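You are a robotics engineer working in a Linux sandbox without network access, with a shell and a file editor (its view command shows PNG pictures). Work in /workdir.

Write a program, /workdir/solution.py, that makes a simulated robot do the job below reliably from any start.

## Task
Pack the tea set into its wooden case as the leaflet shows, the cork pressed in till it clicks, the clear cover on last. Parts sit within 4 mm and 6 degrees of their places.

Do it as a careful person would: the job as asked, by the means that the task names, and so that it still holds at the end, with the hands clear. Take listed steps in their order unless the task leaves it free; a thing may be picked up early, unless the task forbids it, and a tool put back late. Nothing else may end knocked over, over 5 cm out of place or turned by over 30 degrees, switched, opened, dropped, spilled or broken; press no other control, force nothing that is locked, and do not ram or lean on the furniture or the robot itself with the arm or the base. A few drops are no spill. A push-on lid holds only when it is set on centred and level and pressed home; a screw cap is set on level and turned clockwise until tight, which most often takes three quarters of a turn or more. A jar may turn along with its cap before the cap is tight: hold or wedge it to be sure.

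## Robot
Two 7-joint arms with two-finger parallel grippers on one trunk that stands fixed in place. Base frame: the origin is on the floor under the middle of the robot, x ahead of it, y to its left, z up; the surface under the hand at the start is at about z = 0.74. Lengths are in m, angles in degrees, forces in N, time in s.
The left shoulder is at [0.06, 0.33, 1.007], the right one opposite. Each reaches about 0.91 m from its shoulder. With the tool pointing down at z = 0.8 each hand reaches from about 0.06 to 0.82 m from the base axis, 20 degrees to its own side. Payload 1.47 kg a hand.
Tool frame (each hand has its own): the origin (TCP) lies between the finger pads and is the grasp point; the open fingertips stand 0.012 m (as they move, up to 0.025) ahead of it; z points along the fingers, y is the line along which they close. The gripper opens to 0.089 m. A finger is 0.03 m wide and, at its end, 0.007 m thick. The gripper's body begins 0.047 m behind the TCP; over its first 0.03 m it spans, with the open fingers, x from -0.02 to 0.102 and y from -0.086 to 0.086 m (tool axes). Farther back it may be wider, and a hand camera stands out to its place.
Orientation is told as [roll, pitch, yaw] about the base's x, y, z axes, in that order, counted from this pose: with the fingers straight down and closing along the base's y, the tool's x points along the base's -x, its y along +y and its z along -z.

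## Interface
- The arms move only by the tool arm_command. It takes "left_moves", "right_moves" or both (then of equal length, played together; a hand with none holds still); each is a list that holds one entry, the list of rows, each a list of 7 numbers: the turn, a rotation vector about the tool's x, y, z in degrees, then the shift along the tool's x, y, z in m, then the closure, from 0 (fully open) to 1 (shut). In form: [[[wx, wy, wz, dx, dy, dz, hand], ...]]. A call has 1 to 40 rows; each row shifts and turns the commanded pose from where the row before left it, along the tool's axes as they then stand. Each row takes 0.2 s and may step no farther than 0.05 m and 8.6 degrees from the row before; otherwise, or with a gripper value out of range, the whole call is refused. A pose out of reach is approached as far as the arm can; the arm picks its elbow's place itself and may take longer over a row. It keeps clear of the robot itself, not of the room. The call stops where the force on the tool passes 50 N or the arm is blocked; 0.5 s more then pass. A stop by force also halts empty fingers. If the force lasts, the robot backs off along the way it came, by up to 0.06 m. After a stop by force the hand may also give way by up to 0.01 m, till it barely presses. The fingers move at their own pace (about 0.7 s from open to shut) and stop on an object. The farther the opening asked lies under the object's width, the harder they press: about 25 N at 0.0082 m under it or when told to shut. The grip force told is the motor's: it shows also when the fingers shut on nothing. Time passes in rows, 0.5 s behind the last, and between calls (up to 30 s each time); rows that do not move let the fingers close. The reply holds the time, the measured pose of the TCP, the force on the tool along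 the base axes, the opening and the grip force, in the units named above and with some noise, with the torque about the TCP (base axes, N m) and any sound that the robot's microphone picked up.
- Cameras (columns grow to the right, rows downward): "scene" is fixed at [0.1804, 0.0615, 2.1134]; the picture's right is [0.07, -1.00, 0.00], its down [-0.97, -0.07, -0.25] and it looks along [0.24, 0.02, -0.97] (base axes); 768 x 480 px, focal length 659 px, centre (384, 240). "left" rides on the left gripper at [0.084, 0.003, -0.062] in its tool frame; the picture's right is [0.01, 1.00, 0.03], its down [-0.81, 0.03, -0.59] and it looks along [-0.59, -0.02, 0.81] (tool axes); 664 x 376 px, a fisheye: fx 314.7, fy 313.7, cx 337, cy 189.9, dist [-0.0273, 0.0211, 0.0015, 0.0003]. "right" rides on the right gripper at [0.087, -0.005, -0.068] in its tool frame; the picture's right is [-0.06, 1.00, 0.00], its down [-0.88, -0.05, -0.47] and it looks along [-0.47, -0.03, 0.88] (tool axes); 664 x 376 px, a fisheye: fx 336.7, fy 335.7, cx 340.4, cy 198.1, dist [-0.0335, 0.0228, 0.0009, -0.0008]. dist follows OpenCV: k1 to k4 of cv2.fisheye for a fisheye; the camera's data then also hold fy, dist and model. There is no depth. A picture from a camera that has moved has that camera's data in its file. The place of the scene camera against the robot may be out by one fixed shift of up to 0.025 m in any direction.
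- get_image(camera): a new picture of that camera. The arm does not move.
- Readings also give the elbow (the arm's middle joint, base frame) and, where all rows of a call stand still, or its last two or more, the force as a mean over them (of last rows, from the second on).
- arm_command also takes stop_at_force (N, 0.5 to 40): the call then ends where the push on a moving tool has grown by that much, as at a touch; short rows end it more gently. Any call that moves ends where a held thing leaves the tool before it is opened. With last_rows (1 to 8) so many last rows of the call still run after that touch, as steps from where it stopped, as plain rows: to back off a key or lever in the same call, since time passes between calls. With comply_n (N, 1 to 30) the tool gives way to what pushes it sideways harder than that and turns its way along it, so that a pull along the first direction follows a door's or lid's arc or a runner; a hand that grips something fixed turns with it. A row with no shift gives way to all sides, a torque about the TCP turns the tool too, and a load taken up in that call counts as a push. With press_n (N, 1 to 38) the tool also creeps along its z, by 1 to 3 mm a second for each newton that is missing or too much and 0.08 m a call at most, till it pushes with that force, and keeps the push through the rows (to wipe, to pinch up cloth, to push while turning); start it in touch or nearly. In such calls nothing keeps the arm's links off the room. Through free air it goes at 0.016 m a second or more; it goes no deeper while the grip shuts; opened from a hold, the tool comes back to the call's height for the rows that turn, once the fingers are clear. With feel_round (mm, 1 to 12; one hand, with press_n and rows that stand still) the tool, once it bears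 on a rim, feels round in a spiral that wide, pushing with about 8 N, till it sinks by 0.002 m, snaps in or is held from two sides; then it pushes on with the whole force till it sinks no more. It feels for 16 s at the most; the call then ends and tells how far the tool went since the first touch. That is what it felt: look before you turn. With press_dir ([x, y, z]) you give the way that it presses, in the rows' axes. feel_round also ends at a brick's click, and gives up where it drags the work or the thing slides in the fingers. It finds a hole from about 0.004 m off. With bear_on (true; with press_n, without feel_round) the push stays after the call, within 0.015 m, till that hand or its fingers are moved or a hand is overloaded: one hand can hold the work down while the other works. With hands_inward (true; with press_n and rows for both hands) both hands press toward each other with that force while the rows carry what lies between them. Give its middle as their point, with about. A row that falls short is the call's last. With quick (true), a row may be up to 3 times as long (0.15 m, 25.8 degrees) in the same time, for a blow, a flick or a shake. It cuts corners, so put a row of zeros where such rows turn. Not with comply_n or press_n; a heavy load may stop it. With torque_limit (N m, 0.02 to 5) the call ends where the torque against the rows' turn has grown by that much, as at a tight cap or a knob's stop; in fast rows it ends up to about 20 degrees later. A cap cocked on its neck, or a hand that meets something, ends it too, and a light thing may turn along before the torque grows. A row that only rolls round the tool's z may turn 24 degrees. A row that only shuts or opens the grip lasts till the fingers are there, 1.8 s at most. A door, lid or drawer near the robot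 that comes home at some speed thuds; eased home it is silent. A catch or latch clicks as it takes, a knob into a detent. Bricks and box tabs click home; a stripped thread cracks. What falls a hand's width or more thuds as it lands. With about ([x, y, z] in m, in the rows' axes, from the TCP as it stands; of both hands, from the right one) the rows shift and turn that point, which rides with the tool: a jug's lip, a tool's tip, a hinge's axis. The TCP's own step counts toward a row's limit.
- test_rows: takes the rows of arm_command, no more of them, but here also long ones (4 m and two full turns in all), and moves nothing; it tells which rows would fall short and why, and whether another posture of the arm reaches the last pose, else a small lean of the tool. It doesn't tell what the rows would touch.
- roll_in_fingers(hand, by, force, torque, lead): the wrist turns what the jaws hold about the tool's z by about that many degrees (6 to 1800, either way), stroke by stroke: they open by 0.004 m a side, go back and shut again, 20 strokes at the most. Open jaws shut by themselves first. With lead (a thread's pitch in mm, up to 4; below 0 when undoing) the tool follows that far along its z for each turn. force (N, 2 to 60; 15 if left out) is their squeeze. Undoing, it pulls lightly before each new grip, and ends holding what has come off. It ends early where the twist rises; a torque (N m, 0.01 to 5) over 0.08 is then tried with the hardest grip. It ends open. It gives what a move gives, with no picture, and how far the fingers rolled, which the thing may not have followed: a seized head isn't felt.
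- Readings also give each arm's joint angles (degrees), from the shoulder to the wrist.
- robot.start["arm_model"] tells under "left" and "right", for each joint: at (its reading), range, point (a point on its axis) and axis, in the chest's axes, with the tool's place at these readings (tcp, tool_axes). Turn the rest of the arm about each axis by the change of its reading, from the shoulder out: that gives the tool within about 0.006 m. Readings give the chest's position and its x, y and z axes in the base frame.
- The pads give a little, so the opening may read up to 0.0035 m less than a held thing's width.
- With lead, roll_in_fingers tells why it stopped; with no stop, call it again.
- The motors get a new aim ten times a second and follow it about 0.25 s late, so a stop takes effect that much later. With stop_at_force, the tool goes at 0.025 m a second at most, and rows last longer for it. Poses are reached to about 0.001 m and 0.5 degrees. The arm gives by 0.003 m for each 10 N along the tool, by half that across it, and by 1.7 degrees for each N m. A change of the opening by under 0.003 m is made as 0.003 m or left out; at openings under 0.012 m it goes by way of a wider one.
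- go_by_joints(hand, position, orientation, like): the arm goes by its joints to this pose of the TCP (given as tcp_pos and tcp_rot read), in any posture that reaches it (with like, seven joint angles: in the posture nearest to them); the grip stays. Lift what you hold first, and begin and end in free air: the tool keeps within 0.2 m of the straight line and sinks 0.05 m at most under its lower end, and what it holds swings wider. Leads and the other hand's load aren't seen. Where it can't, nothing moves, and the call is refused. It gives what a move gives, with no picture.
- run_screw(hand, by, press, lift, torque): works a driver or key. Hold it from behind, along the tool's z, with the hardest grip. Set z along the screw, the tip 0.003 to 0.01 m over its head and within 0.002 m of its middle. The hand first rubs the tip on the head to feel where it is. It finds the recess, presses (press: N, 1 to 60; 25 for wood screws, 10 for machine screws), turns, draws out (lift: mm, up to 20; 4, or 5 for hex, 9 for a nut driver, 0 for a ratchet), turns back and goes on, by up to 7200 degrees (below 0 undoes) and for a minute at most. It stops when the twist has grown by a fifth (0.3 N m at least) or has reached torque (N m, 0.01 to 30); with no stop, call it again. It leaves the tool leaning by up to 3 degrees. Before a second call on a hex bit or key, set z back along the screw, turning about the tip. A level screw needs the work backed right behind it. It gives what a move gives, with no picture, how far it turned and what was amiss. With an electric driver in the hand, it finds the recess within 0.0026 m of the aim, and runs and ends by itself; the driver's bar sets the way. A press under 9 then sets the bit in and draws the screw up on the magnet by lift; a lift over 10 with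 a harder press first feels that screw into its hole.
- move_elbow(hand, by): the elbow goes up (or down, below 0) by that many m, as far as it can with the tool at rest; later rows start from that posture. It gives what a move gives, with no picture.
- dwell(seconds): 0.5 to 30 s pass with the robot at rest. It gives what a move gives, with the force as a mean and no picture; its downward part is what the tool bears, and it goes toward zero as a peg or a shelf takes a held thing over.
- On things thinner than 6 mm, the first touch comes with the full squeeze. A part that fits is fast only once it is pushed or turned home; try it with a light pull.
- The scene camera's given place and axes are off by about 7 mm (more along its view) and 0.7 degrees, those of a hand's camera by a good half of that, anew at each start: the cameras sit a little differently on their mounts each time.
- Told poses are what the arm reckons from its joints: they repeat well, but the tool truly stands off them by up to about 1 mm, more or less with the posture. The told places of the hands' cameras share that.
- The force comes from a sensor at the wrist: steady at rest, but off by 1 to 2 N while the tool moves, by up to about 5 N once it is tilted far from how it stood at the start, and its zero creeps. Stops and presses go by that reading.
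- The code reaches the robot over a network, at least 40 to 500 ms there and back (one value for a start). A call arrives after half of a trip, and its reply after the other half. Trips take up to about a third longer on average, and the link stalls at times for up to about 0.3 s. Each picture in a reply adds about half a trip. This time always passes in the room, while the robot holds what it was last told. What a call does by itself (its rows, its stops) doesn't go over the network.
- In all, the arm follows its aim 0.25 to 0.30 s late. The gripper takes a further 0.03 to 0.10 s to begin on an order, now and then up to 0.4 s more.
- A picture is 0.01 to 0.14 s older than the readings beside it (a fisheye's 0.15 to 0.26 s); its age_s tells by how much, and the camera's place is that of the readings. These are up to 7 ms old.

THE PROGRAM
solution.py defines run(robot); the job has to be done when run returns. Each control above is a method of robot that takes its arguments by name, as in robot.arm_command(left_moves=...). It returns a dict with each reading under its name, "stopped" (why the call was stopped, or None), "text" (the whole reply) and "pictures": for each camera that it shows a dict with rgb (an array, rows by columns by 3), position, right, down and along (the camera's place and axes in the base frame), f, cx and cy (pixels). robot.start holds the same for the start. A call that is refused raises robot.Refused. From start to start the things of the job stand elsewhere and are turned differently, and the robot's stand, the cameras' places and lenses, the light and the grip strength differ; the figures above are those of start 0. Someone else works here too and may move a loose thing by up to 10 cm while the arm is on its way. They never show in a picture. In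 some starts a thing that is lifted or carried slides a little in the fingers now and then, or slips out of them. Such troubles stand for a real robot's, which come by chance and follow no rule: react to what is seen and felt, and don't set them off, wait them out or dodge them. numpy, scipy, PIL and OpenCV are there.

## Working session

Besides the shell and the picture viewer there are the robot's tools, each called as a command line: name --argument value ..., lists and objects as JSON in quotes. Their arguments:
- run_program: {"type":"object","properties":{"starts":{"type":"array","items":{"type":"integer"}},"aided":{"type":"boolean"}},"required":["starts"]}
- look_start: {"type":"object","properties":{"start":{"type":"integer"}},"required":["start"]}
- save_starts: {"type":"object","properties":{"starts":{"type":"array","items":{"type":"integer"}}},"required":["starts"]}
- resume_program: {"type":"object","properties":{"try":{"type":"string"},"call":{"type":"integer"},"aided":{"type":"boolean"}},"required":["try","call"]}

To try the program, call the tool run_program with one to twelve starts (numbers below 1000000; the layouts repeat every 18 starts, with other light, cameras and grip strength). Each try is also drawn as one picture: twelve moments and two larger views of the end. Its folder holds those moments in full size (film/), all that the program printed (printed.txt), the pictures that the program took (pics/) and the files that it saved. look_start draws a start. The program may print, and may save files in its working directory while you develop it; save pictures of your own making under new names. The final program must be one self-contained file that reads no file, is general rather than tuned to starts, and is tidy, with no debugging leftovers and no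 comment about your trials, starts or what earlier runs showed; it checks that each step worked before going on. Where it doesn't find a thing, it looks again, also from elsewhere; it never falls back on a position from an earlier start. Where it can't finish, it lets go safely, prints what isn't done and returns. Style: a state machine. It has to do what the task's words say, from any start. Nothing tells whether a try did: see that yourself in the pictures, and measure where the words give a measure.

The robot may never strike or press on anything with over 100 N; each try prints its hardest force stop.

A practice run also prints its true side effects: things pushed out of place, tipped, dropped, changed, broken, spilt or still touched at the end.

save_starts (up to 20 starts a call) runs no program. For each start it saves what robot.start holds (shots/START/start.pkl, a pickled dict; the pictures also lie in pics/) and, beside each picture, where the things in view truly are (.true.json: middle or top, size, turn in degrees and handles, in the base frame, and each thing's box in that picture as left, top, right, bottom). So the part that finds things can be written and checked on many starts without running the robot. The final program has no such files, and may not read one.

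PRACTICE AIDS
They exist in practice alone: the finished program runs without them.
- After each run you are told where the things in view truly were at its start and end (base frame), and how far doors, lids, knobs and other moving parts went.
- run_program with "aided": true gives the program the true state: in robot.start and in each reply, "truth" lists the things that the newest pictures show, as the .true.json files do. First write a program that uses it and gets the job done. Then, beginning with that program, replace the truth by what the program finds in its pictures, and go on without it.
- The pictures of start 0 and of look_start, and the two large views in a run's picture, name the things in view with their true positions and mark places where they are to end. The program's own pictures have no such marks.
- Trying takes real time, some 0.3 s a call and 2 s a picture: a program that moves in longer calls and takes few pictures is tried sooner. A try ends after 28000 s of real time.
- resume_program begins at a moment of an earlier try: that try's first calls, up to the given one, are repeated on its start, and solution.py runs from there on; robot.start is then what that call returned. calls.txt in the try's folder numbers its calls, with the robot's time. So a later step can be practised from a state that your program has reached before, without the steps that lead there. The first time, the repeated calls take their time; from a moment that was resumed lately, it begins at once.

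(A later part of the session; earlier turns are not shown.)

```bash
cd /workdir; cat src/g_plan.py src/h_pack.py
```

```text
# ---------------------------------------------------------------- choosing a grasp

@dataclass
class Grasp:
    hand: Hand
    hold: np.ndarray        # the tool's pose in the part's frame
    spin: float             # the turn of the part on its place, one under which it looks the same
    cost: float


def wide_opening(thing):
    """The opening for taking a thing."""
    return thing.kind.width * thing.mm + (8 if thing.kind in DIVIDERS else 12) * MM


def loose_opening(thing):
    """The opening for letting go of a thing."""
    return max(thing.kind.width * thing.mm + 6 * MM, 13 * MM)


def solids_near(things, position, reach=0.2):
    return [solid for thing in things if length((thing.position - position)[:2]) < reach + thing.kind.radius * thing.mm
            for solid in thing.solids()]


def as_gripped(tool, place, hold):
    """A thing's pose in the tool frame once the pads have squared it up between them."""
    relative = inverse(tool @ FINGERS_DOWN) @ place
    pitch = np.degrees(np.arctan2(relative[0, 2], relative[2, 2]))
    return FINGERS_DOWN @ pose(relative[:3, 3] * (1, 0, 1), pitch=pitch) @ pose(yaw=-yaw_of(hold @ FINGERS_DOWN))


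def strain(hand, tool, opening, solids):
    """The cost of a pose, for little room round the gripper and for an awkward arm."""
    room = clearance(transform(tool, hand_points(opening)), solids) / MM
    roll, distance = abs(hand.roll_for(tool)), hand.bearing(tool[:3, 3])[1]
    if roll > 166 or room < -1:
        return np.inf
    return 12 * np.exp(-room / 1.5) + np.exp(-room / 10) + (roll / 166) ** 12 + 2 * (distance / 0.72) ** 8


def takes(hands, thing, others):
    """The ways to take a thing, as (cost, hand, hold, its pose in the tool frame), cheapest first."""
    kind, solids, ways = thing.kind, solids_near(others, thing.position), []
    for hand, (offset, fingertips, cost), turn in product(hands, kind.grips, range(0, 360, kind.grip_turn)):
        height = fingertips * thing.mm + fingertip(kind.width * thing.mm)
        hold = pose(yaw=turn) @ pose((-offset * thing.mm, 0, height)) @ FINGERS_DOWN
        tool, lean = hand.eased(thing.pose @ hold)
        askew = abs(np.degrees(np.arcsin(tool[2, 1])))
        if lean <= 20 and askew <= 6:
            cost += strain(hand, tool, wide_opening(thing), solids) + 0.3 * lean + askew
            ways.append((cost, hand, hold, as_gripped(tool, thing.pose, hold)))
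    return sorted((way for way in ways if np.isfinite(way[0])), key=lambda way: way[0])


def plan_grasp(hands, thing, goal, others, limit=np.inf):
    """The cheapest grasp with which one hand takes the thing and sets it at the goal, if any."""
    solids, best = solids_near(others, goal[:3, 3]), None
    for cost, hand, hold, held in takes(hands, thing, others):
        if cost >= limit:
            break
        for spin in range(0, 360, thing.kind.period):
            tool = goal @ pose(yaw=spin) @ inverse(held)
            if min(hand.slack(tool) + hand.slack(raised(tool, 0.06))) >= 0:
                swing = abs(hand.roll_for(tool) - hand.roll_for(thing.pose @ hold))
                total = cost + strain(hand, tool, loose_opening(thing), solids) + swing / 300
                if total < limit:
                    best, limit = Grasp(hand, hold, spin, total), total
    return best


# ---------------------------------------------------------------- the state machine

@dataclass(eq=False)
class Step:
    kind: Kind
    seat: tuple             # in the case, seen from its label: x to the right, y to the back
    yaw: float = 0.0
    on: Kind = None         # the part that it is centred on
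    entry: float = 0.0      # how far above its seat it can first touch something
    thing: Thing = None     # set once the step is done
    tries: int = 0


def leaflet_steps():
    back, front = CELL / 2, -CELL / 2
    return [Step(LONG, (0, 0, FLOOR), entry=23),
            *(Step(SHORT, (side * CELL / 2, 0, FLOOR), 90, entry=28) for side in (1, -1)),
            Step(CADDY, (CELL, back, FLOOR)), Step(FROG, (0, back, FLOOR)), Step(MUG, (-CELL, back, FLOOR)),
            Step(CORK, (CELL, back, 52.5), on=CADDY, entry=8), Step(INFUSER, (-CELL, back, 24), on=MUG, entry=30),
            Step(LID, (-CELL, back, 56), on=INFUSER, entry=8),
            *(Step(CUP, (column * CELL, front, FLOOR)) for column in (0, 1, -1)),
            Step(COVER, (0, 0, FLOOR), entry=23)]


class Packer:
    """Each state is a method that returns the next state."""

    TABLE_GUESS, SURVEY_HEIGHT, HOVER = 0.74, 1.0, 0.06

    def __init__(self, robot):
        self.robot = robot
        self.hands = [Hand(robot, side) for side in ("left", "right")]
        self.steps = leaflet_steps()
        self.things = []
        self.case = self.hand = self.step = self.part = self.grasp = self.held = self.spot = None

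    def run(self):
        state = self.survey
        while state:
            note("state", state.__name__, self.part.kind.name if self.part else "")
            try:
                state = state()
            except Slipped:
                note("SLIPPED", state.__name__)
                self.part.pose[:2, 3], self.held = (self.hand.tool @ self.held)[:2, 3], None
                state = self.search

    # ---- helpers

    @property
    def others(self):
        return [thing for thing in self.things if thing is not self.part]

    def use(self, hand):
        if hand is not self.hand:
            for other in self.hands:
                if other is not hand:
                    other.park()
            self.hand = hand

    def look_from(self, x, y, pitch):
        hand = self.hand
        direction, distance = hand.bearing(np.array([x, y]))
        distance = np.clip(distance, 0.3, 0.62 - 0.004 * pitch)
        position = transform(pose((*hand.shoulder[:2], self.SURVEY_HEIGHT), direction), (distance, 0, 0))
        hand.travel(hand.facing(position, pitch), self.SURVEY_HEIGHT)
        hand.play([hand.aim])
        return hand.look()

    def move_over(self, goal):
        """Travels to the goal, as low as the things on the way allow."""
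        hand, table = self.hand, self.case.position[2]
        points = hand_points(hand.opening)[::3]
        if self.held is not None:
            points = np.r_[points, transform(scaled(self.held, self.part.mm), self.part.kind.skin)]
        solids = [solid for thing in (self.things if self.held is None else self.others) for solid in thing.solids()]
        for z in np.arange(table + 0.08, table + 0.3, 0.01):
            swept = np.concatenate([transform(tool, points) for tool in hand.arc(goal, z)])
            if swept[:, 2].min() > table + 0.066 and clearance(swept, solids) > 0.012:
                break
        hand.travel(goal, max(z, min(goal[2, 3], hand.aim[2, 3])))

    def seat_of(self, step):
        seat = self.case.pose @ pose(np.array(step.seat) * self.case.mm, step.yaw)
        for below in self.steps:
            if below.kind is step.on:
                seat[:2, 3] = below.thing.position[:2]
        return seat

    def put_pose(self, height=0.0):
        goal = self.seat_of(self.step) if self.spot is None else self.spot
        return raised(goal @ pose(yaw=self.grasp.spin) @ inverse(self.held), height)

    def hover(self):
        return 0.1 if self.part.kind is COVER else self.HOVER

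    def above_place(self):
        return self.hand.tool[2, 3] - self.put_pose()[2, 3]

    # ---- states

    def survey(self):
        self.views = views = []
        for hand in self.hands:
            self.use(hand)
            outward = np.sign(hand.shoulder[1])
            for x, y, pitch, opening in ((0.40, 0.22, 10, 1), (0.47, 0.35, 20, 0.02), (0.60, 0.30, 5, 1),
                                         (0.57, 0.06, 0, 1), (0.45, 0.04, 20, 0.02)):
                hand.set_opening(opening, wait=False)
                views.append(self.look_from(x, 0.12 + outward * y, pitch))
            calibrate_on_fingers(hand, blended([view for view in views if view.hand is hand]))
        self.case = find_case(views, self.TABLE_GUESS)
        return self.calibrate

    def calibrate(self):
        case, views = self.case, self.views
        for hand in reversed(self.hands):
            self.use(hand)
            hand.set_opening(0.06, wait=False)
            direction, distance = hand.bearing(case.position)
            position = transform(pose((*hand.shoulder[:2], case.position[2] + 0.17), direction), (min(distance, 0.68), 0, 0))
            for turn in (-40, -160, -280):
                hand.travel(pose(position, direction + turn) @ FINGERS_DOWN, position[2] + 0.02)
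                views.append(hand.look())
        learn_colour("table", case.points(lathe((150, 0), (175, 0), (200, 0))), views)
        learn_colour("brown", case.points(lathe((20, FLOOR), (40, FLOOR))), views)
        blends = {hand: blended([view for view in views if view.hand is hand]) for hand in self.hands}
        found = calibrate_on_case(case, views, blends)
        self.things = [case] + find_leaflet(views, case)
        note("case", round(found.support, 2), round(case.mm / MM, 3))
        return self.take_stock

    def take_stock(self):
        views = self.views
        chart = Chart(views, self.case.position, (0.4, 0.65), 2.5 * MM)
        self.things += find_parts([step.kind for step in self.steps], chart, self.case, self.things)
        shorts = [thing for thing in self.things if thing.kind in DIVIDERS]
        middle = np.mean([thing.position for thing in shorts], axis=0)
        self.things.append(Thing(REST, pose((*middle[:2], self.case.position[2]), yaw_of(shorts[0].pose)), self.case.mm))
        self.table = faces(np.concatenate([thing.points(thing.kind.corners)[:, :2] for thing in self.things]))
        for thing in self.things:
            if thing.kind is CADDY:
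                learn_colour("red", thing.points(lathe((21, 45))), views)
            if thing.kind is LONG:
                learn_colour("tan", thing.points(block(range(-90, 91, 5), (0,), (24,))), views)
        note("found", len(self.things), hands={h.side: (h.mount, h.white, h.palette) for h in self.hands})
        return self.choose

    def choose(self):
        self.step = next((step for step in self.steps if not step.thing), None)
        if not self.step:
            return self.finish
        packed = [step.thing for step in self.steps]
        plans = []
        for self.part in [thing for thing in self.things if thing.kind is self.step.kind and thing not in packed]:
            grasp = plan_grasp(self.hands, self.part, self.seat_of(self.step), self.others)
            plans.append((grasp.cost if grasp else np.inf, self.part, grasp))
        cost, self.part, self.grasp = min(plans, key=lambda plan: plan[0])
        self.spot = None
        note("plan", self.part.kind.name, round(cost, 1))
        return self.approach if cost < 12 else self.choose_stopover

    def choose_stopover(self):
        """Looks for a free spot on the table from which the part is easier to pack."""
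        part, limit = self.part, self.grasp.cost if self.grasp else np.inf
        solids = [solid for thing in self.others for solid in thing.solids()]
        yaws = (0,) if part.kind.grip_turn == 15 else range(0, 180, 30)
        spots = [self.case.pose @ pose(shift, yaw) for yaw in yaws
                 for shift in block(np.arange(-0.3, 0.31, 0.02), np.arange(-0.26, 0.2, 0.02), (0,))]
        spots.sort(key=lambda spot: max(hand.bearing(spot[:3, 3])[1] for hand in self.hands))
        free = (spot for spot in spots
                if (transform(spot, 0.6 * part.mm * part.kind.corners)[:, :2] @ self.table[:, :2].T + self.table[:, 2]).max() < 0
                and clearance(transform(spot, part.mm * part.kind.skin), solids) > (0.015 if part.kind is COVER else 0.035))
        for spot in islice(free, 4):
            first = plan_grasp(self.hands, part, spot, self.others, limit)
            second = first and plan_grasp(self.hands, replace(part, pose=spot), self.seat_of(self.step), self.others, limit - first.cost)
            if second:
                self.spot, self.grasp, limit = spot, first, first.cost + second.cost
        note("stopover", limit, None if self.spot is None else self.spot[:3, 3])
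        if not self.grasp:
            raise Trouble(f"no hand can bring the {part.kind.name} to its place")
        return self.approach

    def approach(self):
        self.use(self.grasp.hand)
        self.hand.set_opening(wide_opening(self.part), wait=False)
        self.move_over(raised(self.part.pose @ self.grasp.hold, self.HOVER))
        return self.locate

    def locate(self):
        """Measures the part from above, and again from just over it in case it was being moved."""
        part, hand = self.part, self.hand
        for within in (8 * MM, 2 * MM):
            place, found = measure(part, [hand.look()], self.others, (3, 3, 0.3, 0, 0, 2))
            moved = length(place[:2, 3] - part.position[:2])
            if found.support < 0.6 or moved > within:
                note("LOST", round(found.support, 2), found.count, round(moved / MM, 1))
                return self.search
            part.pose = standing(place, part.position[2])
            note("locate", round(found.support, 2), found.count, round(moved / MM, 1))
            hand.go(hand.eased(at_height(part.pose @ self.grasp.hold, part.top() + 0.026 + within))[0])
        return self.pick

    def search(self):
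        part, hand = self.part, self.hand
        x, y = part.position[:2]
        hand.set_opening(FULL_OPENING, wait=False)
        views = [self.look_from(x + dx, y + dy, 10) for dx, dy in ((0, 0.07), (0, -0.07))]
        found = find_parts([part.kind], Chart(views, part.position, (0.22, 0.22), 2.5 * MM), self.case, self.others)
        if not found:
            raise Trouble(f"the {part.kind.name} is not to be seen")
        part.pose = found[0].pose
        return self.choose

    def pick(self):
        part, hand = self.part, self.hand
        take = hand.eased(part.pose @ self.grasp.hold)[0]
        if hand.feel(take, 6, 5 * MM):
            raise Trouble(f"the fingers met something at the {part.kind.name}")
        self.held = as_gripped(hand.tool, part.pose, self.grasp.hold)
        hand.set_opening(0)
        note("grip", round(hand.opening / part.mm, 1), hand.force)
        if abs(hand.opening - part.kind.width * part.mm) > 4.5 * MM:
            raise Trouble(f"the fingers missed the {part.kind.name}")
        self.held = as_gripped(hand.tool, part.pose, self.grasp.hold)
        hand.go(hand.eased(raised(hand.aim, 0.03))[0], shift=0.01)
        return self.carry

    def carry(self):
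        self.move_over(self.put_pose(self.hover()))
        return self.aim

    def follow_case(self, view):
        """Measures the case anew; what is packed in it goes along."""
        case = self.case
        place, found = measure(case, [view], self.things, (1.5, 1.5, 0.2, 0.03, 0.03, 0.7))
        if found.support > 0.7 and found.count > 60:
            change = standing(place, case.position[2]) @ inverse(case.pose)
            for thing in [case] + [step.thing for step in self.steps if step.thing]:
                thing.pose = change @ thing.pose
        note("target case", np.round(found.x * np.r_[[1000] * 3, 1, 1, 1], 1), round(found.support, 2), found.count)

    def sight(self):
        """Measures how the part sits in the fingers, and where its place is."""
        part, view = self.part, self.hand.look()
        part.pose = view.tool @ self.held
        place, found = measure(part, [view], self.others, (2, 0.3, 0, 0.1, 0, 0.2), view.tool @ pose((0, 0, 0.015)))
        if found.support > 0.6:
            part.pose, self.held = place, inverse(view.tool) @ place
        note("held", np.round(found.x * np.r_[[1000] * 3, 1, 1, 1], 1), round(found.support, 2), found.count)
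        if self.spot is None:
            self.follow_case(view)
            for below in [step.thing for step in self.steps if step.kind is self.step.on]:
                place, found = measure(below, [view], self.things, (2, 2, 0.2, 0, 0, 0))
                if found.support > 0.75 and found.count > 25:
                    below.pose = standing(place, below.position[2])
                note("target", below.kind.name, np.round(found.x[:3] * 1000, 1), round(found.support, 2), found.count)

    def aim(self):
        hand = self.hand
        self.sight()
        if self.spot is None and self.part.kind is not COVER:
            hand.go(self.put_pose(max(self.step.entry, 28 * (not self.step.on)) * self.case.mm + 0.007))
            self.sight()
        if self.spot is None and self.part.kind in DIVIDERS:
            return self.hook_in
        hand.go(self.put_pose(self.above_place() - 2 * MM))
        return self.lower

    def back_off(self):
        note("BLOCKED", round(self.above_place() / MM, 1))
        self.step.tries += 1
        if self.step.tries > 4:
            raise Trouble("it does not go in")
        self.hand.go(raised(self.hand.aim, self.hover() - self.above_place()), shift=0.008)
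        return self.aim

    def hook_in(self):
        """Dips the divider's near end into its slot and draws it up to the wall, so the far end clears."""
        hand, mm = self.hand, self.case.mm
        half = self.part.kind.halves[0] * mm
        corner = pose(self.held[:3, 3] + (half, 0, 0))
        ends = transform(self.held, ((-half, 0, 0), (half, 0, 0)))

        def station(height, along, dip, aside=0.0):
            level = self.put_pose((WALL_TOP - FLOOR) * mm + height * MM)
            swing, slope = np.degrees(np.array((aside, -dip)) * MM / (2 * half))
            return level @ corner @ pose((along * MM, 0, 0), swing, slope) @ inverse(corner)

        def reach(*goals):
            touched = hand.play(hand.through(list(goals), MM), stop_at_force=3)
            aside = (transform(inverse(goals[-1]) @ hand.tool, ends) - ends)[:, 1]
            note("hook", bool(touched), np.round(step_between(goals[-1], hand.tool) * np.r_[[1000] * 3, 1, 1, 1], 1), np.round(aside / MM, 1), hand.force)
            return not touched

        if not reach(station(4, -1.5, 7), station(-3.5, -1.5, 7)):
            return self.back_off
        for aside in (0, 1.3, -1.3, 2.4, -2.4):
            reach(station(-3.5, 0.9, 7, aside))
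            if reach(station(-7, 0.7, 0, aside)):
                return self.lower
        return self.back_off

    def lower(self):
        hand = self.hand
        entry = self.step.entry * self.case.mm * (self.spot is None)
        touched = False
        for height, shift in ((entry + 3 * MM, 5 * MM), (entry - 6 * MM, MM), (3 * MM, 3 * MM), (-4 * MM, 0.8 * MM)):
            if not touched and -5 * MM < height < self.above_place():
                touched = hand.feel(at_height(hand.aim, self.put_pose(height)[2, 3]), 4, shift)
                note("lower", touched, np.round(step_between(self.put_pose(), hand.tool) * np.r_[[1000] * 3, 1, 1, 1], 1), hand.force)
        if self.above_place() > 4 * MM:
            return self.back_off
        return self.press if self.part.kind is CORK and self.spot is None else self.release

    def press(self):
        hand = self.hand
        for force in (25, 38):
            hand.play([hand.aim] * 12, press_n=force)
            note("press", round(self.above_place() / MM, 1), hand.force, "click" in hand.heard)
            if "click" in hand.heard:
                break
        return self.release

    def release(self):
        hand, part = self.hand, self.part
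        part.pose, self.held = hand.tool @ self.held, None
        hand.set_opening(loose_opening(part))
        hand.go(hand.eased(raised(hand.aim, self.HOVER))[0], shift=0.015)
        return self.check

    def check(self):
        part = self.part
        goal = self.seat_of(self.step) if self.spot is None else self.spot
        part.pose = goal @ pose(yaw=self.grasp.spin)
        view = self.hand.look()
        place, found = measure(part, [view], self.others, (3, 3, 0.3, 0, 0, 2))
        if found.support > 0.6:
            part.pose = standing(place, part.position[2])
        note("check", np.round(found.x * np.r_[[1000] * 3, 1, 1, 1], 1), round(found.support, 2), found.count)
        if self.spot is None:
            self.step.thing = part
        return self.choose

    def finish(self):
        self.hand.park()
        return None


def run(robot):
    Packer(robot).run()
```

```bash
cd /workdir; cat dev/hooks.py dev/mk.sh dev/lg.py dev/tx.py dev/pv.py dev/L.py dev/x1.py; du -sh runs/014*; ls runs/014_start20 | head; ls runs/014_start20/pics | wc -l
```

```text
# ---- development hooks (not part of the final program)
import pickle as _pk, sys as _sys, time as _time, traceback as _tb
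_LOG = []
class _Spy:
    def __init__(self, robot):
        self._r = robot; self.start = robot.start; self.Refused = robot.Refused; self.truth = robot.start.get('truth'); self.n = 0
    def __getattr__(self, name):
        f = getattr(self._r, name)
        def call(**kw):
            r = f(**kw); self.n += 1
            st = [x.name for x in _tb.extract_stack()[:-1]]
            st = st[len(st) - st[::-1].index('run'):]
            e = {k: v for k, v in r.items() if k not in ('pictures',)}
            e.update(call=name, n=self.n, stack=st, kw={k: (v if 'moves' not in k else len(v[0])) for k, v in kw.items()}, cpu=_time.process_time())
            if r.get('pictures'): e['pics'] = {c: {k: v for k, v in p.items() if k != 'rgb'} for c, p in r['pictures'].items()}
            h = _sys._getframe(1).f_locals.get('self')
            if hasattr(h, 'aim'): e['aim'] = h.aim.copy(); e['side'] = h.side
            if 'truth' in r: self.truth = r['truth']
            if name != 'get_image': e.pop('truth', None)
            _LOG.append(e)
            return r
        return call
def note(*a, **k):
    p = _sys._getframe(1).f_locals.get('self')
    if hasattr(p, 'things'):
        k['world'] = [(t.kind.name, t.pose.copy(), t.mm) for t in p.things]; k['part'] = p.things.index(p.part) if p.part in p.things else None
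    if 'things' in k: k['things'] = [(t.kind.name, t.pose.copy(), t.mm) for t in k['things']]
    _LOG.append({'call': 'note', 'text': ' '.join(str(x) for x in a), **k})
_run = run
def run(robot):
    np.set_printoptions(suppress=True, precision=4, linewidth=200)
    try:
        _run(_Spy(robot))
    except Exception:
        x = _sys.exc_info(); print('EXC', repr(x[1]), [(f.name, f.lineno) for f in _tb.extract_tb(x[2])[3:]])
    finally:
        s = {k: v for k, v in robot.start.items() if k != 'pictures'}
        s['pics'] = {c: {k: v for k, v in p.items() if k != 'rgb'} for c, p in robot.start['pictures'].items()}
        _pk.dump((s, _LOG), open('log.pkl', 'wb'))
cd /workdir && cat src/*.py dev/hooks.py $@ > solution.py && python3 -m py_compile solution.py && wc -l solution.py
"""python3 dev/lg.py RUNGLOB [regex] : notes of a run, with errors against the truth (mm in case axes, tilt believed/true)"""
import re
from L import *
def truth_err(kind,P,mm,truth,axes):
    c=transform(P,(0,0,kind.height/2*mm));A=[a for a in truth or [] if NAMES.get(a['name']) is kind]
    if not A: return None
    a=min(A,key=lambda a:length(c-a['centre']))
    return np.r_[(c-a['centre'])@axes[:3,:3]*1000,wrapped(yaw_of(P)-a['yaw'],kind.period if kind.period>15 else 180) if kind.grip_turn>15 or kind.period>15 else 0,tilt_of(P),a['tilt']]
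def notes(d):
    s,log=pickle.load(open(d+'/log.pkl','rb'));n=0;t=0;truth=None
    for e in log:
        n=e.get('n',n);t=e.get('t',t);truth=e.get('truth',truth);err=None;name=''
        x=e['text'] if e['call']=='note' else ('STOP '+str(e.get('stopped'))[14:90]+' '+e['stack'][0] if e.get('stopped') and 'as much as' not in e['stopped'] else None)
        if not x: continue
        w=x.split()[0]
        if e.get('part') is not None: name=e['world'][e['part']][0]
        if w in ('locate','held','check'): k,P,mm=e['world'][e['part']];err=truth_err(KINDS[k],P,mm,truth,e['world'][0][1])
        if w=='target': k,P,mm=[a for a in e['world'] if a[0]==x.split()[1]][0];err=truth_err(KINDS[k],P,mm,truth,e['world'][0][1])
        yield n,t,re.sub(r'\s+',' ',x).replace('[ ','[').replace('-0. ','0 ').replace('0. ','0 '),err,name,e
if __name__=='__main__':
  for d in sorted(glob.glob('/workdir/runs/'+sys.argv[1]+'*')):
    print('==',d.split('/')[-1])
    for n,t,x,err,name,e in notes(d):
        if len(sys.argv)>3 and not int(sys.argv[3])<=n<=int(sys.argv[4]): continue
        if (re.search(sys.argv[2],x) if len(sys.argv)>2 and sys.argv[2] else not re.match('state|locate|lower False|hook False',x)): print(n,x,name if x[0].isupper() else '','' if err is None else 'ERR '+' '.join('%.1f'%v for v in err))
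"""python3 dev/tx.py RUN n0 n1 : compact replies"""
import sys,pickle,glob,re,numpy as np
np.set_printoptions(suppress=True,precision=4)
s,l=pickle.load(open(sorted(glob.glob('/workdir/runs/'+sys.argv[1]+'*'))[0]+'/log.pkl','rb'))
for e in l:
    if 't' in e and int(sys.argv[2])<=e['n']<=int(sys.argv[3]):
        h=e.get('side','left');x=[a for a in e['text'].split('\n') if not re.match('t:|left|right|chest',a)]
        print(e['n'],e['t'],e['stack'][:2],{k[:5]:v for k,v in e['kw'].items()},e[h+'_tcp_pos'],e[h+'_tcp_rot'],'aim',e['aim'][:3,3] if 'aim' in e else '',e[h+'_grip_width'],e[h+'_force'],' '.join(x)[:int(sys.argv[4]) if len(sys.argv)>4 else 70])
"""python3 dev/pv.py RUN cols zoom n n n : pictures with the believed outlines"""
from L import *
r=played(sys.argv[1]);ims=[]
for n in sys.argv[4:]:
    raw=n.endswith('r');n=int(n.rstrip('r'))
    v=r.view(n);T,p=([],None) if raw else world(r,n)
    ims.append(label(show(v,[t for t in T if t.kind.outlines and length(t.position-v.tool[:3,3])<0.35],z=float(sys.argv[3])),n))
sheet(ims,int(sys.argv[2]))
"""offline loader: from L import *  gives the solution's names and Run(dir)"""
import glob,pickle,json,os,sys,time
for _f in sorted(glob.glob('/workdir/src/*.py')): exec(compile(open(_f).read(),_f,'exec'))
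np.set_printoptions(suppress=True,precision=3,linewidth=220)
NAMES={'long divider':LONG,'short divider':SHORT,'small blue cup':CUP,'white brewing mug':MUG,'steel infuser':INFUSER,'white mug lid':LID,'small red caddy':CADDY,'tea frog':FROG,'clear cover':COVER,'cork stopper':CORK,'tea set case':CASE}
def true_scale(start):
    t=json.load(open(f'/workdir/shots/{start%18}/pics/000_scene.true.json'))['things']
    nom={'long divider':[195,5,28],'short divider':[128],'tea set case':[230,163,31],'divider rest':[110,125,14],'clear cover':[220.4,153.4,113]}
    a=[(x['size'][i]*1000,n) for x in t if x['name'] in nom for i,n in enumerate(nom[x['name']])]
    return (max((u-0.5)/n for u,n in a)+min((u+0.5)/n for u,n in a))/2
class Run:
    def __init__(s,d):
        s.dir=d=d if d.startswith('/') else '/workdir/runs/'+d; s.n=int(d.split('start')[-1].split('_')[0]); s.mm=true_scale(s.n)*MM
        s.start,s.log=pickle.load(open(d+'/log.pkl','rb')); s.start['pictures']=s.start['pics']
        for c,p in s.start['pics'].items(): p['rgb']=cv2.imread(f'{d}/pics/000_{c}.png')[:,:,::-1].copy()
        s.hands={h:Hand(s,h) for h in ('left','right')}
        fs=sorted([f for f in glob.glob(d+'/pics/*.png') if '/000_' not in f],key=lambda f:int(os.path.basename(f).split('_')[0]))
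        s.shots=[];last=s.start;tag='';k=0;s.truth=list(s.start.get('truth') or [])
        for e in s.log:
            if e['call']=='note': tag=e['text']
            elif e['call']=='get_image':
                c=e['kw']['camera'];s.shots.append(dict(tag=tag,cam=c,file=fs[k] if k<len(fs) else None,pic=e['pics'][c],w=last.get(c+'_grip_width'),truth=e.get('truth'),stack=e['stack'],n=e['n'],last=last));k+=1
                for a in e.get('truth') or []:
                    if tag=='survey' and not any(a['name']==b['name'] and length(np.array(a['centre'])-b['centre'])<0.005 for b in s.truth): s.truth.append(a)
            elif 't' in e: last=e
    def view(s,sh):
        if isinstance(sh,int): sh=[x for x in s.shots if x['n']==sh][0]
        v=View(s.hands[sh['cam']],dict(sh['pic'],rgb=cv2.imread(sh['file'])[:,:,::-1].copy()),sh['w']);v.shot=sh;return v
    def views(s,tag): return [s.view(x) for x in s.shots if x['tag'].startswith(tag)]
    def things(s,truth=None):
        return [Thing(NAMES[a['name']],pose((*a['centre'][:2],a['foot_top_z'][0]),a['yaw']),s.mm) for a in truth or s.truth if a['name'] in NAMES]
COL=sorted(glob.glob('/workdir/runs/00[78]_start*'),key=lambda d:int(d.split('start')[-1]))
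def show(view,things=(),z=2,g=0.7,crop=None,blockers=True):
    im=cv2.resize((255*(view.rgb[:,:,::-1]/255.)**g).astype(np.uint8),None,fx=z,fy=z,interpolation=cv2.INTER_CUBIC)
    for t in things:
        for o in t.kind.outlines:
            _,px,n=Sighting(view,o,lambda x:inverse(view.camera)@scaled(t.pose,t.mm),[s for u in things if u is not t and blockers and u.kind is not COVER for s in u.solids()]).expected(0)
            for u in (px+.5)*z-.5: cv2.circle(im,(int(u[0]*16),int(u[1]*16)),12,(0,255,255),-1,cv2.LINE_AA,4)
    if crop is not None:
        c=(view.project(things[0].points([[0,0,things[0].kind.height/2]]))[0]+.5)*z
        im=cv2.getRectSubPix(im,crop,(float(c[0]),float(c[1])))
    return im[::-1,::-1].copy()
def sheet(ims,cols,out='/workdir/my/a.png',scale=1):
    from mont import mont
    mont(out,ims,cols,scale,rot=False)
def label(im,t): cv2.putText(im,str(t),(4,16),0,0.5,(255,255,255),2);cv2.putText(im,str(t),(4,16),0,0.5,(0,0,255),1);return im
def calibrated(d):
    """Run with mounts and white from a cached truth-started calibration"""
    r=Run(d);f=r.dir+'/cal.pkl'
    if not os.path.exists(f):
        V=r.views('survey')+r.views('case')
        B={h:blended([v for v in V if v.hand is h]) for h in r.hands.values()}
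        for h in B: calibrate_on_fingers(h,B[h])
        case=[t for t in r.things() if t.kind is CASE][0]
        calibrate_on_case(case,V,B)
        pickle.dump(({k:(h.mount,h.white) for k,h in r.hands.items()},case.pose,case.mm),open(f,'wb'))
    m,p,mm=pickle.load(open(f,'rb'))
    for k,h in r.hands.items(): h.mount,h.white=m[k]
    r.case=Thing(CASE,p,mm)
    V=r.views('survey');learn_colour('table',r.case.points(lathe((150,0),(175,0),(200,0))),V);learn_colour('brown',r.case.points(lathe((20,FLOOR),(40,FLOOR))),V)
    return r
KINDS={k.name:k for k in list(globals().values()) if isinstance(k,Kind)}
def played(d):
    """a Packer run: calibrated as in the run"""
    r=Run(sorted(glob.glob('/workdir/runs/'+d+'*'))[0])
    for e in r.log:
        if 'hands' in e:
            for k,h in r.hands.items(): h.mount,h.white,h.palette=e['hands'][k]
    return r
def world(r,n):
    """things as believed at the first note after call n, and the part"""
    k=0
    for e in r.log:
        k=e.get('n',k)
        if k>=n and 'world' in e:
            T=[Thing(KINDS[a],p,mm) for a,p,mm in e['world']];return T,(T[e['part']] if e['part'] is not None else None)
def _run(robot):
    h = Hand(robot, 'left'); g = pose((0.48, 0.125, 0.95), -94) @ FINGERS_DOWN
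    Hand(robot, 'right').park(); h.travel(g, 1.0)
    rng = np.random.default_rng(0); k = np.r_[[1000] * 3, 1, 1, 1]; E = []
    for i in range(24):
        t = shifted(g, rng.uniform(-1, 1, 3) * 0.003)
        h.play(h.through([t], MM), **({'stop_at_force': 4} if i % 2 else {})); e = [step_between(t, h.tool) * k]
        for n in (1, 1, 5, 15): h.play([t] * n); e.append(step_between(t, h.tool) * k)
        E.append(e)
    E = np.array(E); print('settle rms\n', np.sqrt((E ** 2).mean(0)).round(2)); print(E[:3].round(1))
    for name, amps in (('dither', (1.6, -1.3, 1.0, -0.7, 0.4, -0.2, 0)),):
        E = []
        for i in range(12):
            t = shifted(g, rng.uniform(-1, 1, 3) * 0.003)
            h.play(h.through([t], MM) + [t @ motion((0, a * MM, 0, 0, 0, 0.4 * a)) for a in amps]); E.append(step_between(t, h.tool) * k)
        print(name, np.sqrt((np.array(E) ** 2).mean(0)).round(2))
    for sp in (1, 4):
        E = []
        for i in range(4):
            t = shifted(g, rng.uniform(-1, 1, 3) * 0.003); h.go(t); e = []
            for j in range(1, 6): u = raised(t, -0.008 * j); h.play(h.through([u], sp * MM), stop_at_force=4); e.append(step_between(u, h.tool) * k)
            E.append(e)
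        print('down', sp); print(np.array(E)[:, :, [0, 1, 5]].reshape(4, -1).round(1))
1.9G	runs/014_start19
1.4G	runs/014_start20
17M	runs/014_start22
18M	runs/014_start23
18M	runs/014_start3
calls.txt
film
film.png
pics
printed.txt
solution.py
9398
```

```bash
cd /workdir; for d in runs/014_start19 runs/014_start20; do ls $d; python3 - <<EOF
import os,glob
fs=glob.glob('$d/pics/*')
for f in fs:
    if int(os.path.basename(f).split('_')[0])>130: os.remove(f)
EOF
ls $d/pics | wc -l; head -c 600 $d/printed.txt; done; wc -l runs/014_start20/calls.txt; sed -n '330,420p' runs/014_start20/calls.txt | cut -c1-110
```

```text
pics
printed.txt
solution.py
68
calls.txt
film
film.png
pics
printed.txt
solution.py
72
12596 runs/014_start20/calls.txt
330 540.5 s arm_command
331 540.5 s get_image
332 548.9 s arm_command
333 549.0 s get_image
334 556.5 s arm_command
335 557.4 s arm_command
336 557.5 s get_image
337 559.3 s arm_command
338 560.0 s arm_command
339 560.1 s get_image
340 568.5 s arm_command
341 568.5 s get_image
342 576.1 s arm_command
343 576.9 s arm_command
344 576.9 s get_image
345 578.7 s arm_command
346 579.5 s arm_command
347 579.5 s get_image
348 588.0 s arm_command
349 588.0 s get_image
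350 595.6 s arm_command
351 596.4 s arm_command
352 596.4 s get_image
353 598.2 s arm_command
354 599.0 s arm_command
355 599.0 s get_image
356 607.4 s arm_command
357 607.5 s get_image
358 615.0 s arm_command
359 615.8 s arm_command
360 615.9 s get_image
361 617.7 s arm_command
362 618.4 s arm_command
363 618.5 s get_image
364 626.9 s arm_command
365 626.9 s get_image
366 634.5 s arm_command
367 635.2 s arm_command
368 635.3 s get_image
369 637.1 s arm_command
370 637.9 s arm_command
371 637.9 s get_image
372 646.3 s arm_command
373 646.5 s get_image
374 654.0 s arm_command
375 654.8 s arm_command
376 654.9 s get_image
377 656.7 s arm_command
378 657.4 s arm_command
379 657.5 s get_image
380 665.9 s arm_command
381 665.9 s get_image
382 673.5 s arm_command
383 674.2 s arm_command
384 674.3 s get_image
385 676.1 s arm_command
386 676.9 s arm_command
387 676.9 s get_image
388 685.3 s arm_command
389 685.4 s get_image
390 692.9 s arm_command
391 693.7 s arm_command
392 693.8 s get_image
393 695.5 s arm_command
394 696.3 s arm_command
395 696.4 s get_image
396 704.8 s arm_command
397 704.9 s get_image
398 712.5 s arm_command
399 713.2 s arm_command
400 713.3 s get_image
401 715.1 s arm_command
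402 715.8 s arm_command
403 715.9 s get_image
404 724.2 s arm_command
405 724.2 s get_image
406 731.8 s arm_command
407 732.6 s arm_command
408 732.6 s get_image
409 734.4 s arm_command
410 735.2 s arm_command
411 735.3 s get_image
412 743.7 s arm_command
413 743.7 s get_image
414 751.3 s arm_command
415 752.1 s arm_command
416 752.1 s get_image
417 753.9 s arm_command
418 754.7 s arm_command
419 754.8 s get_image
420 763.1 s arm_command
```

```bash
cd /workdir; python3 dev/lg.py 014_start3 'hook|held|[A-Z]{3}|lower True|check|target' | cut -c1-150
```

```text
== 014_start3
55 held [-0.2 -0.1 0 0 0 0.1] 1.0 83  ERR 0.6 -0.5 0.9 -0.6 0.1 0.0
55 target case [0 0.1 0.4 0 0 0 ] 1.0 153  ERR -0.5 0.3 1.2 0.3 0.0 0.0
57 held [0 0 0 0 0 0.] 1.0 83  ERR 0.7 -0.8 1.2 -0.6 0.1 0.0
57 target case [0.4 -0.1 0.2 0 0 0 ] 0.98 151  ERR -0.1 0.2 1.2 0.4 0.0 0.0
57 state hook_in long divider  
58 hook False [-0.4 0.3 -0.1 -0.1 0 -0.1] [0.7 0.2] [0.1 0.5 0.1]  
59 hook False [-0.1 0.7 -0.1 -0.1 -0.1 -0.1] [1. 0.6] [0.1 -0.4 -0.3]  
60 hook False [-0.4 0.4 0.3 -0.1 0.1 0 ] [0.6 0.5] [0 0.5 0 ]  
62 lower True [0.3 0.5 -0.3 -0.1 0.1 0 ] [-0.1 0.3 0.7]  
64 state check long divider  
65 check [0.4 -0.1 0.1 0 0 0.1] 1.0 251  ERR 0.5 -0.6 0.4 0.4 0.0 0.0
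75 held [-1.4 -0.1 0 0 0 0 ] 0.83 25  ERR 0.0 -2.0 1.9 0.5 0.3 4.0
75 target case [-1.4 -0.1 -0.1 0 0 0.1] 0.96 229  ERR 0.5 0.3 1.2 0.4 0.0 0.0
77 held [0 0 0 0 0 0.] 0.83 25  ERR -0.6 -1.8 2.7 0.5 0.3 4.0
77 target case [0.1 0.1 -0.2 0 0 0 ] 0.98 234  ERR 0.6 0.4 1.2 0.4 0.0 0.0
77 state hook_in short divider  
78 hook False [0.5 -0.4 -0.9 0 0.2 -0.1] [-0.2 -0.4] [0.1 0.2 -0.4]  
79 hook False [0.6 0.2 -1. 0 0.2 -0.1] [0.4 0.2] [0.4 0.1 -0.4]  
80 hook True [1.7 -0.6 -4.1 0 -1. -0.1] [-0.5 -0.7] [0.6 0.4 -0.4]  
81 hook False [-0.6 0.3 0.2 0 0.1 0.2] [-0.1 0.4] [0 0.2 -0.4]  
82 hook True [2.1 0.2 -4.3 0 -1.6 0.1] [0 0.3] [0.3 0.8 0.2]  
83 hook False [-0.5 0.2 0.2 0 0 0 ] [0.2 0.1] [0.5 0.2 -0.3]  
84 hook True [1.3 0.3 -3.9 0 -1.1 0 ] [0.3 0.3] [0.3 0.5 0 ]  
85 hook False [-0.5 0.1 0 0.1 0.2 0.1] [-0.1 0 ] [0.2 -0.2 0.1]  
86 hook True [1.6 -0.2 -3.7 0.1 -1.1 0 ] [-0.3 -0.3] [0 0.2 -0.2]  
87 hook False [0 -0.1 -0.2 0.1 0.3 0 ] [-0.1 -0.2] [0.2 1.7 -0.6]  
88 hook True [0.6 0.1 -3.5 -0.1 -0.9 0.1] [0.1 0.2] [0.1 0.6 0.2]  
88 BLOCKED 19.7 short divider 
90 held [-0.1 0 0 0 0 0 ] 0.87 26  ERR 0.1 -1.5 2.1 0.4 0.9 4.0
90 target case [0.8 -0.3 -0.3 0 0 0 ] 0.98 232  ERR 0.4 0.1 1.2 0.4 0.0 0.0
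92 held [0 0 0 0 0 -0.] 0.83 25  ERR 0.0 -1.3 2.1 0.4 0.2 4.0
92 target case [0 0 -0.3 0 0 0 ] 0.97 229  ERR 0.3 0.1 1.2 0.4 0.0 0.0
92 state hook_in short divider  
93 hook False [0.5 -0.2 0.4 0 0.5 -0.1] [0 -0.3] [0.3 0.4 0.1]  
94 hook True [-0.4 -0.2 0.2 0 -0.2 -0.1] [0 -0.3] [0.3 0.3 -0.2]  
95 hook True [1.2 -0.3 -3.5 0 -1.1 -0.1] [-0.1 -0.4] [0 0.6 0.5]  
96 hook False [0.5 0.3 -0.3 0 0.3 0.1] [0.1 0.4] [0.3 0.3 -0.3]  
97 hook True [1.4 0.3 -3.4 0.1 -1. 0.1] [0.1 0.3] [0.2 0.2 -0.5]  
98 hook False [0.2 -0.1 0.1 0.1 0.2 0 ] [-0.2 -0.1] [0 0.7 0.2]  
99 hook True [1.1 -0.3 -3.1 -0.1 -0.3 0.1] [-0.4 -0.1] [0.2 0.4 1.2]  
100 hook False [0.1 0.3 -0.2 0 0 -0.1] [0.4 0.3] [0.4 0.3 -0.2]  
101 hook True [2.3 0.3 -3.7 0 -1.4 -0.2] [0.6 0.2] [0.3 0.3 -0.3]  
102 hook False [-0.7 -0.1 0 0.1 0.5 0.1] [-0.4 -0.1] [0.4 0.1 -0.6]  
103 hook True [1.2 -0.1 -3.5 0 -1.3 0.1] [-0.3 0 ] [0.4 0.1 -0.1]  
103 BLOCKED 19.7 short divider 
105 held [-0.1 0 0 0 0 0 ] 0.77 24  ERR -0.1 -2.1 2.6 0.3 1.3 4.0
105 target case [0.4 -0.3 -0.2 0 0 -0.1] 0.97 231  ERR 0.7 -0.2 1.2 0.3 0.0 0.0
107 held [0 0 0 0 0 -0.] 0.81 25  ERR -0.7 -1.7 2.4 0.4 0.1 5.0
107 target case [-0.3 0 -0.3 0 0 0 ] 0.97 230  ERR 0.4 -0.3 1.2 0.3 0.0 0.0
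107 state hook_in short divider  
108 hook False [0.1 0.2 -0.5 -0.3 0 -0.1] [0.6 0.2] [0.3 0.4 0 ]  
109 hook False [-0.3 0 0.4 -0.3 0 -0.1] [0.4 0.1] [0.2 0.3 -0.1]  
110 hook True [0.8 0.6 -2.8 0.2 -0.3 0 ] [0.5 0.4] [0.7 0.1 0.4]  
111 hook False [0.9 0.1 -0.1 -0.2 0 -0.2] [0.6 0.1] [0.4 -0.1 -0.4]  
112 hook True [1.5 -0.5 -3.8 -0.2 -1.8 0.1] [-0.6 -0.4] [0.5 0.3 -0.2]  
113 hook False [0.3 0.1 0.4 -0.3 0.2 0.1] [0.1 0.4] [0.5 -0.2 -0.3]  
114 hook True [1.6 0.7 -3.6 0 -1.5 0 ] [0.6 0.7] [0.5 0.2 0 ]  
115 hook False [0.6 -0.2 -0.2 -0.1 0.1 -0.2] [0.2 -0.2] [0.4 -0.7 -0.2]  
116 hook True [0.9 -0.3 -2.9 -0.1 -0.7 -0.1] [-0.1 -0.3] [0.1 -0.3 0.2]  
117 hook False [0.5 -0.5 -0.4 0.1 0.2 0.1] [-0.8 -0.5] [0.1 0.1 0 ]  
118 hook True [1.5 -0.3 -3.6 0 -1.6 0.1] [-0.5 -0.3] [0.1 0.5 0.4]  
118 BLOCKED 19.8 short divider 
120 held [0 0 0 0 0 -0.] 0.81 25  ERR 0.1 -2.1 2.5 0.2 1.2 4.0
120 target case [0.1 0 -0.4 0 0 0 ] 0.96 227  ERR 0.5 -0.2 1.2 0.3 0.0 0.0
122 held [0 0 0 0 0 -0.] 0.8 24  ERR -0.3 -1.7 1.8 0.2 0.4 5.0
122 target case [-0.4 0 -0.3 0 0 0 ] 0.97 230  ERR 0.2 -0.2 1.2 0.3 0.0 0.0
122 state hook_in short divider  
123 hook False [1.1 -0.2 -0.2 -0.1 0.4 0.1] [-0.3 -0.2] [0.2 0.1 0.1]  
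124 hook False [0.5 -0.4 -0.4 -0.1 0.4 0.1] [-0.5 -0.3] [0.3 0 -0.2]  
125 hook True [0.6 -0.3 -2.8 0 -0.7 0 ] [-0.3 -0.4] [0.4 0.3 0.2]  
126 hook False [0.7 0.1 0.5 -0.1 0.1 0 ] [0.2 0.2] [0.4 -0.1 -0.3]  
127 hook True [1.9 0.5 -2.8 0 -0.5 -0.2] [0.8 0.4] [0.1 0.3 0.6]  
128 hook False [0.2 -0.3 0.3 -0.1 0.2 0 ] [-0.3 -0.2] [0.5 0.4 -0.5]  
129 hook True [1.4 -0.7 -2.5 -0.2 -0.1 0.2] [-1. -0.5] [0.6 0.2 0.1]  
130 hook False [-0.2 0.6 0.1 0 -0.2 -0.2] [0.9 0.5] [0.3 -0.4 -0.2]  
131 hook True [1.1 0.6 -2.6 0.1 -0.5 0.1] [0.3 0.6] [0 -0.1 0.5]  
132 hook False [0.5 -0.1 0 0.1 -0.1 -0.1] [0 -0.3] [0.6 0.1 -0.3]  
133 hook True [0.7 -0.1 -3.1 0.1 -0.9 -0.1] [0 -0.2] [0.4 0.2 0.4]  
133 BLOCKED 19.3 short divider 
135 held [0 0 0 0 0 -0.] 0.77 23  ERR -0.1 -1.7 2.1 0.4 0.9 4.0
135 target case [0.5 -0.1 -0.3 0 0 0 ] 0.97 229  ERR 0.6 -0.3 1.2 0.3 0.0 0.0
137 held [0 0 0 0 0 -0.] 0.8 24  ERR -0.3 -1.8 2.9 0.4 0.3 6.0
137 target case [-0.2 -0.4 -0.2 0 0 0 ] 0.97 229  ERR 0.4 -0.7 1.2 0.3 0.0 0.0
137 state hook_in short divider  
138 hook False [0.2 0.3 -0.1 0 0.5 0.3] [-0.2 0.6] [0.3 -0.2 -0.2]  
139 hook False [1.2 0.6 -0.1 -0.1 0.2 0 ] [0.6 0.7] [0.5 -0.1 -0.4]  
140 hook True [1. 0.6 -2.5 -0.1 -0.5 0 ] [0.6 0.7] [0.4 0.1 -0.2]  
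141 hook False [1. 0 0 -0.1 0 0 ] [0.1 0 ] [0.5 -0.1 -0.4]  
142 hook True [1.3 0.3 -2.6 0.1 -0.6 0 ] [0.2 0.1] [0.7 0.1 -0.3]  
143 hook False [0.3 -0.7 0.2 -0.2 0.1 0.2] [-0.9 -0.5] [0.4 0 -0.1]  
144 hook True [1.1 -0.1 -2.4 -0.1 -0.3 -0.3] [0.4 -0.3] [0.5 0.1 0.2]  
145 hook False [0.5 -0.2 -0.6 -0.1 0.1 0.1] [-0.2 0 ] [0.4 -1. -0.5]  
146 hook True [0.9 -0.3 -2.4 0.1 -0.5 0.3] [-0.8 -0.2] [0 -0.4 0.5]  
147 hook False [0.7 -0.3 -0.2 0.2 0 0.2] [-0.6 -0.2] [0.3 1.3 -0.1]  
148 hook True [0.6 -0.1 -2.8 0 -0.6 0 ] [-0.1 -0.2] [0.4 -0.3 -0.1]  
148 BLOCKED 19.0 short divider 
```

```bash
cd /workdir; python3 dev/lg.py 014_start22 'held|[A-Z]{3}|lower True|check|grip' | cut -c1-150; python3 dev/lg.py 014_start23 'held|[A-Z]{3}|lower True|check|grip' | cut -c1-150 | head -12;  python3 dev/lg.py 014_start22 'hook' | head -14; cd dev; python3 pv.py 014_start3 2 1.2 55 57 75 77
```

```text
== 014_start22
52 grip 5.1 [0.2 0.3 0.2]  
55 held [-0.1 -0.1 0 0 0 0 ] 0.92 74  ERR 0.6 -0.9 1.8 0.2 0.2 2.0
57 held [-1. 0 0 0 0 -0.] 0.96 75  ERR 1.3 -0.3 2.5 0.2 0.2 2.0
68 BLOCKED 19.7 long divider 
70 held [-0.5 0.1 0 0 0 -0.1] 0.92 71  ERR 1.5 0.1 2.5 0.6 0.4 3.0
72 held [0 0 0 0 0 -0.] 0.97 76  ERR 1.4 0.1 3.2 0.6 0.2 3.0
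83 BLOCKED 20.6 long divider 
85 held [-0.6 -0.1 0 0 0 -0.1] 0.92 68  ERR 2.8 -0.8 3.0 -0.1 1.1 3.0
87 held [0 0.1 0 0 0 -0.1] 0.92 68  ERR 3.0 -0.0 3.3 0.5 0.1 4.0
98 BLOCKED 19.4 long divider 
100 held [-0.2 0 0 0 0 0 ] 0.92 70  ERR 2.4 -0.0 4.1 0.0 0.3 4.0
102 held [0 0 0 0 0 -0.] 0.93 71  ERR 2.7 -0.4 3.7 -0.0 0.2 4.0
113 BLOCKED 19.8 long divider 
115 held [-0.2 0 0 0 0 0 ] 0.92 69  ERR 2.8 -0.2 4.3 -0.1 1.0 4.0
117 held [0 0 0 0 0 -0.] 0.91 68  ERR 2.6 -0.4 3.6 0.4 0.2 5.0
128 BLOCKED 19.3 long divider 
== 014_start23
52 grip 4.7 [-0.4 0 0.6]  
55 held [0 0.2 0 0 0 0.1] 0.86 71  ERR -0.9 0.8 -0.1 0.1 0.3 0.0
57 held [0 0 0 0 0 0.] 0.87 72  ERR -0.6 1.1 -0.3 -0.4 0.3 0.0
64 lower True [1.4 -0.6 -0.5 -0.3 0.2 0.1] [-0.1 0.1 0.9]  
66 state check long divider  
67 check [-1.8 -1.1 0.1 0 0 -0.1] 0.99 188  ERR -0.7 1.0 -0.3 0.3 0.0 0.0
74 grip 4.7 [0 0 0.6]  
77 held [-0.2 0.1 0 0 0 0 ] 1.0 33  ERR -0.6 1.3 0.5 0.3 0.2 0.0
79 held [0 0 0 0 0 0.] 1.0 34  ERR -0.5 1.3 0.8 0.3 0.2 0.0
89 lower True [1.3 -0.9 -7.2 0 -0.2 1. ] [-0.3 0.2 0.6]  
89 BLOCKED 7.2 short divider 
== 014_start22
57 state hook_in long divider  
58 hook False [0.4 0.2 0 -0.2 0.3 -0.2] [0.9 0.1] [-0.1 0.3 -0.4]  
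59 hook True [-0.8 0.1 0.1 -0.2 0.3 -0.2] [0.8 -0.1] [0.2 0.2 0.1]  
60 hook True [0.3 0.2 -5.5 -0.2 -1.6 -0.1] [0.6 0.1] [0 -0.1 0.3]  
61 hook False [0 -0.3 -0.6 0.4 0.3 0.3] [-1.2 -0.1] [-0.5 -0.3 0.3]  
62 hook True [0.9 0.7 -5.8 0.2 -1.1 0.3] [0 1.] [0.2 0.1 0 ]  
63 hook False [0.2 -0.5 -0.7 -0.3 0.3 0.1] [-0.6 -0.2] [1.1 -1.3 1.7]  
64 hook True [1.8 -0.8 -6.8 -0.1 -1.5 0.1] [-1. -0.6] [0.3 -0.9 1. ]  
65 hook False [0.1 0.6 -0.6 0.1 0.4 -0.4] [1.5 0 ] [-0.5 -0.9 2.1]  
66 hook True [0.9 0.4 -4. -0.1 -0.7 -0.2] [1. 0.2] [0.2 -0.3 0.2]  
67 hook False [-0.1 0 -0.1 0 0.2 0.1] [-0.3 0.2] [-0.9 0.2 -0.1]  
68 hook True [0.8 -0.2 -3.5 -0.1 -0.4 0.1] [-0.4 0.1] [0.2 -0.5 0 ]  
72 state hook_in long divider  
```

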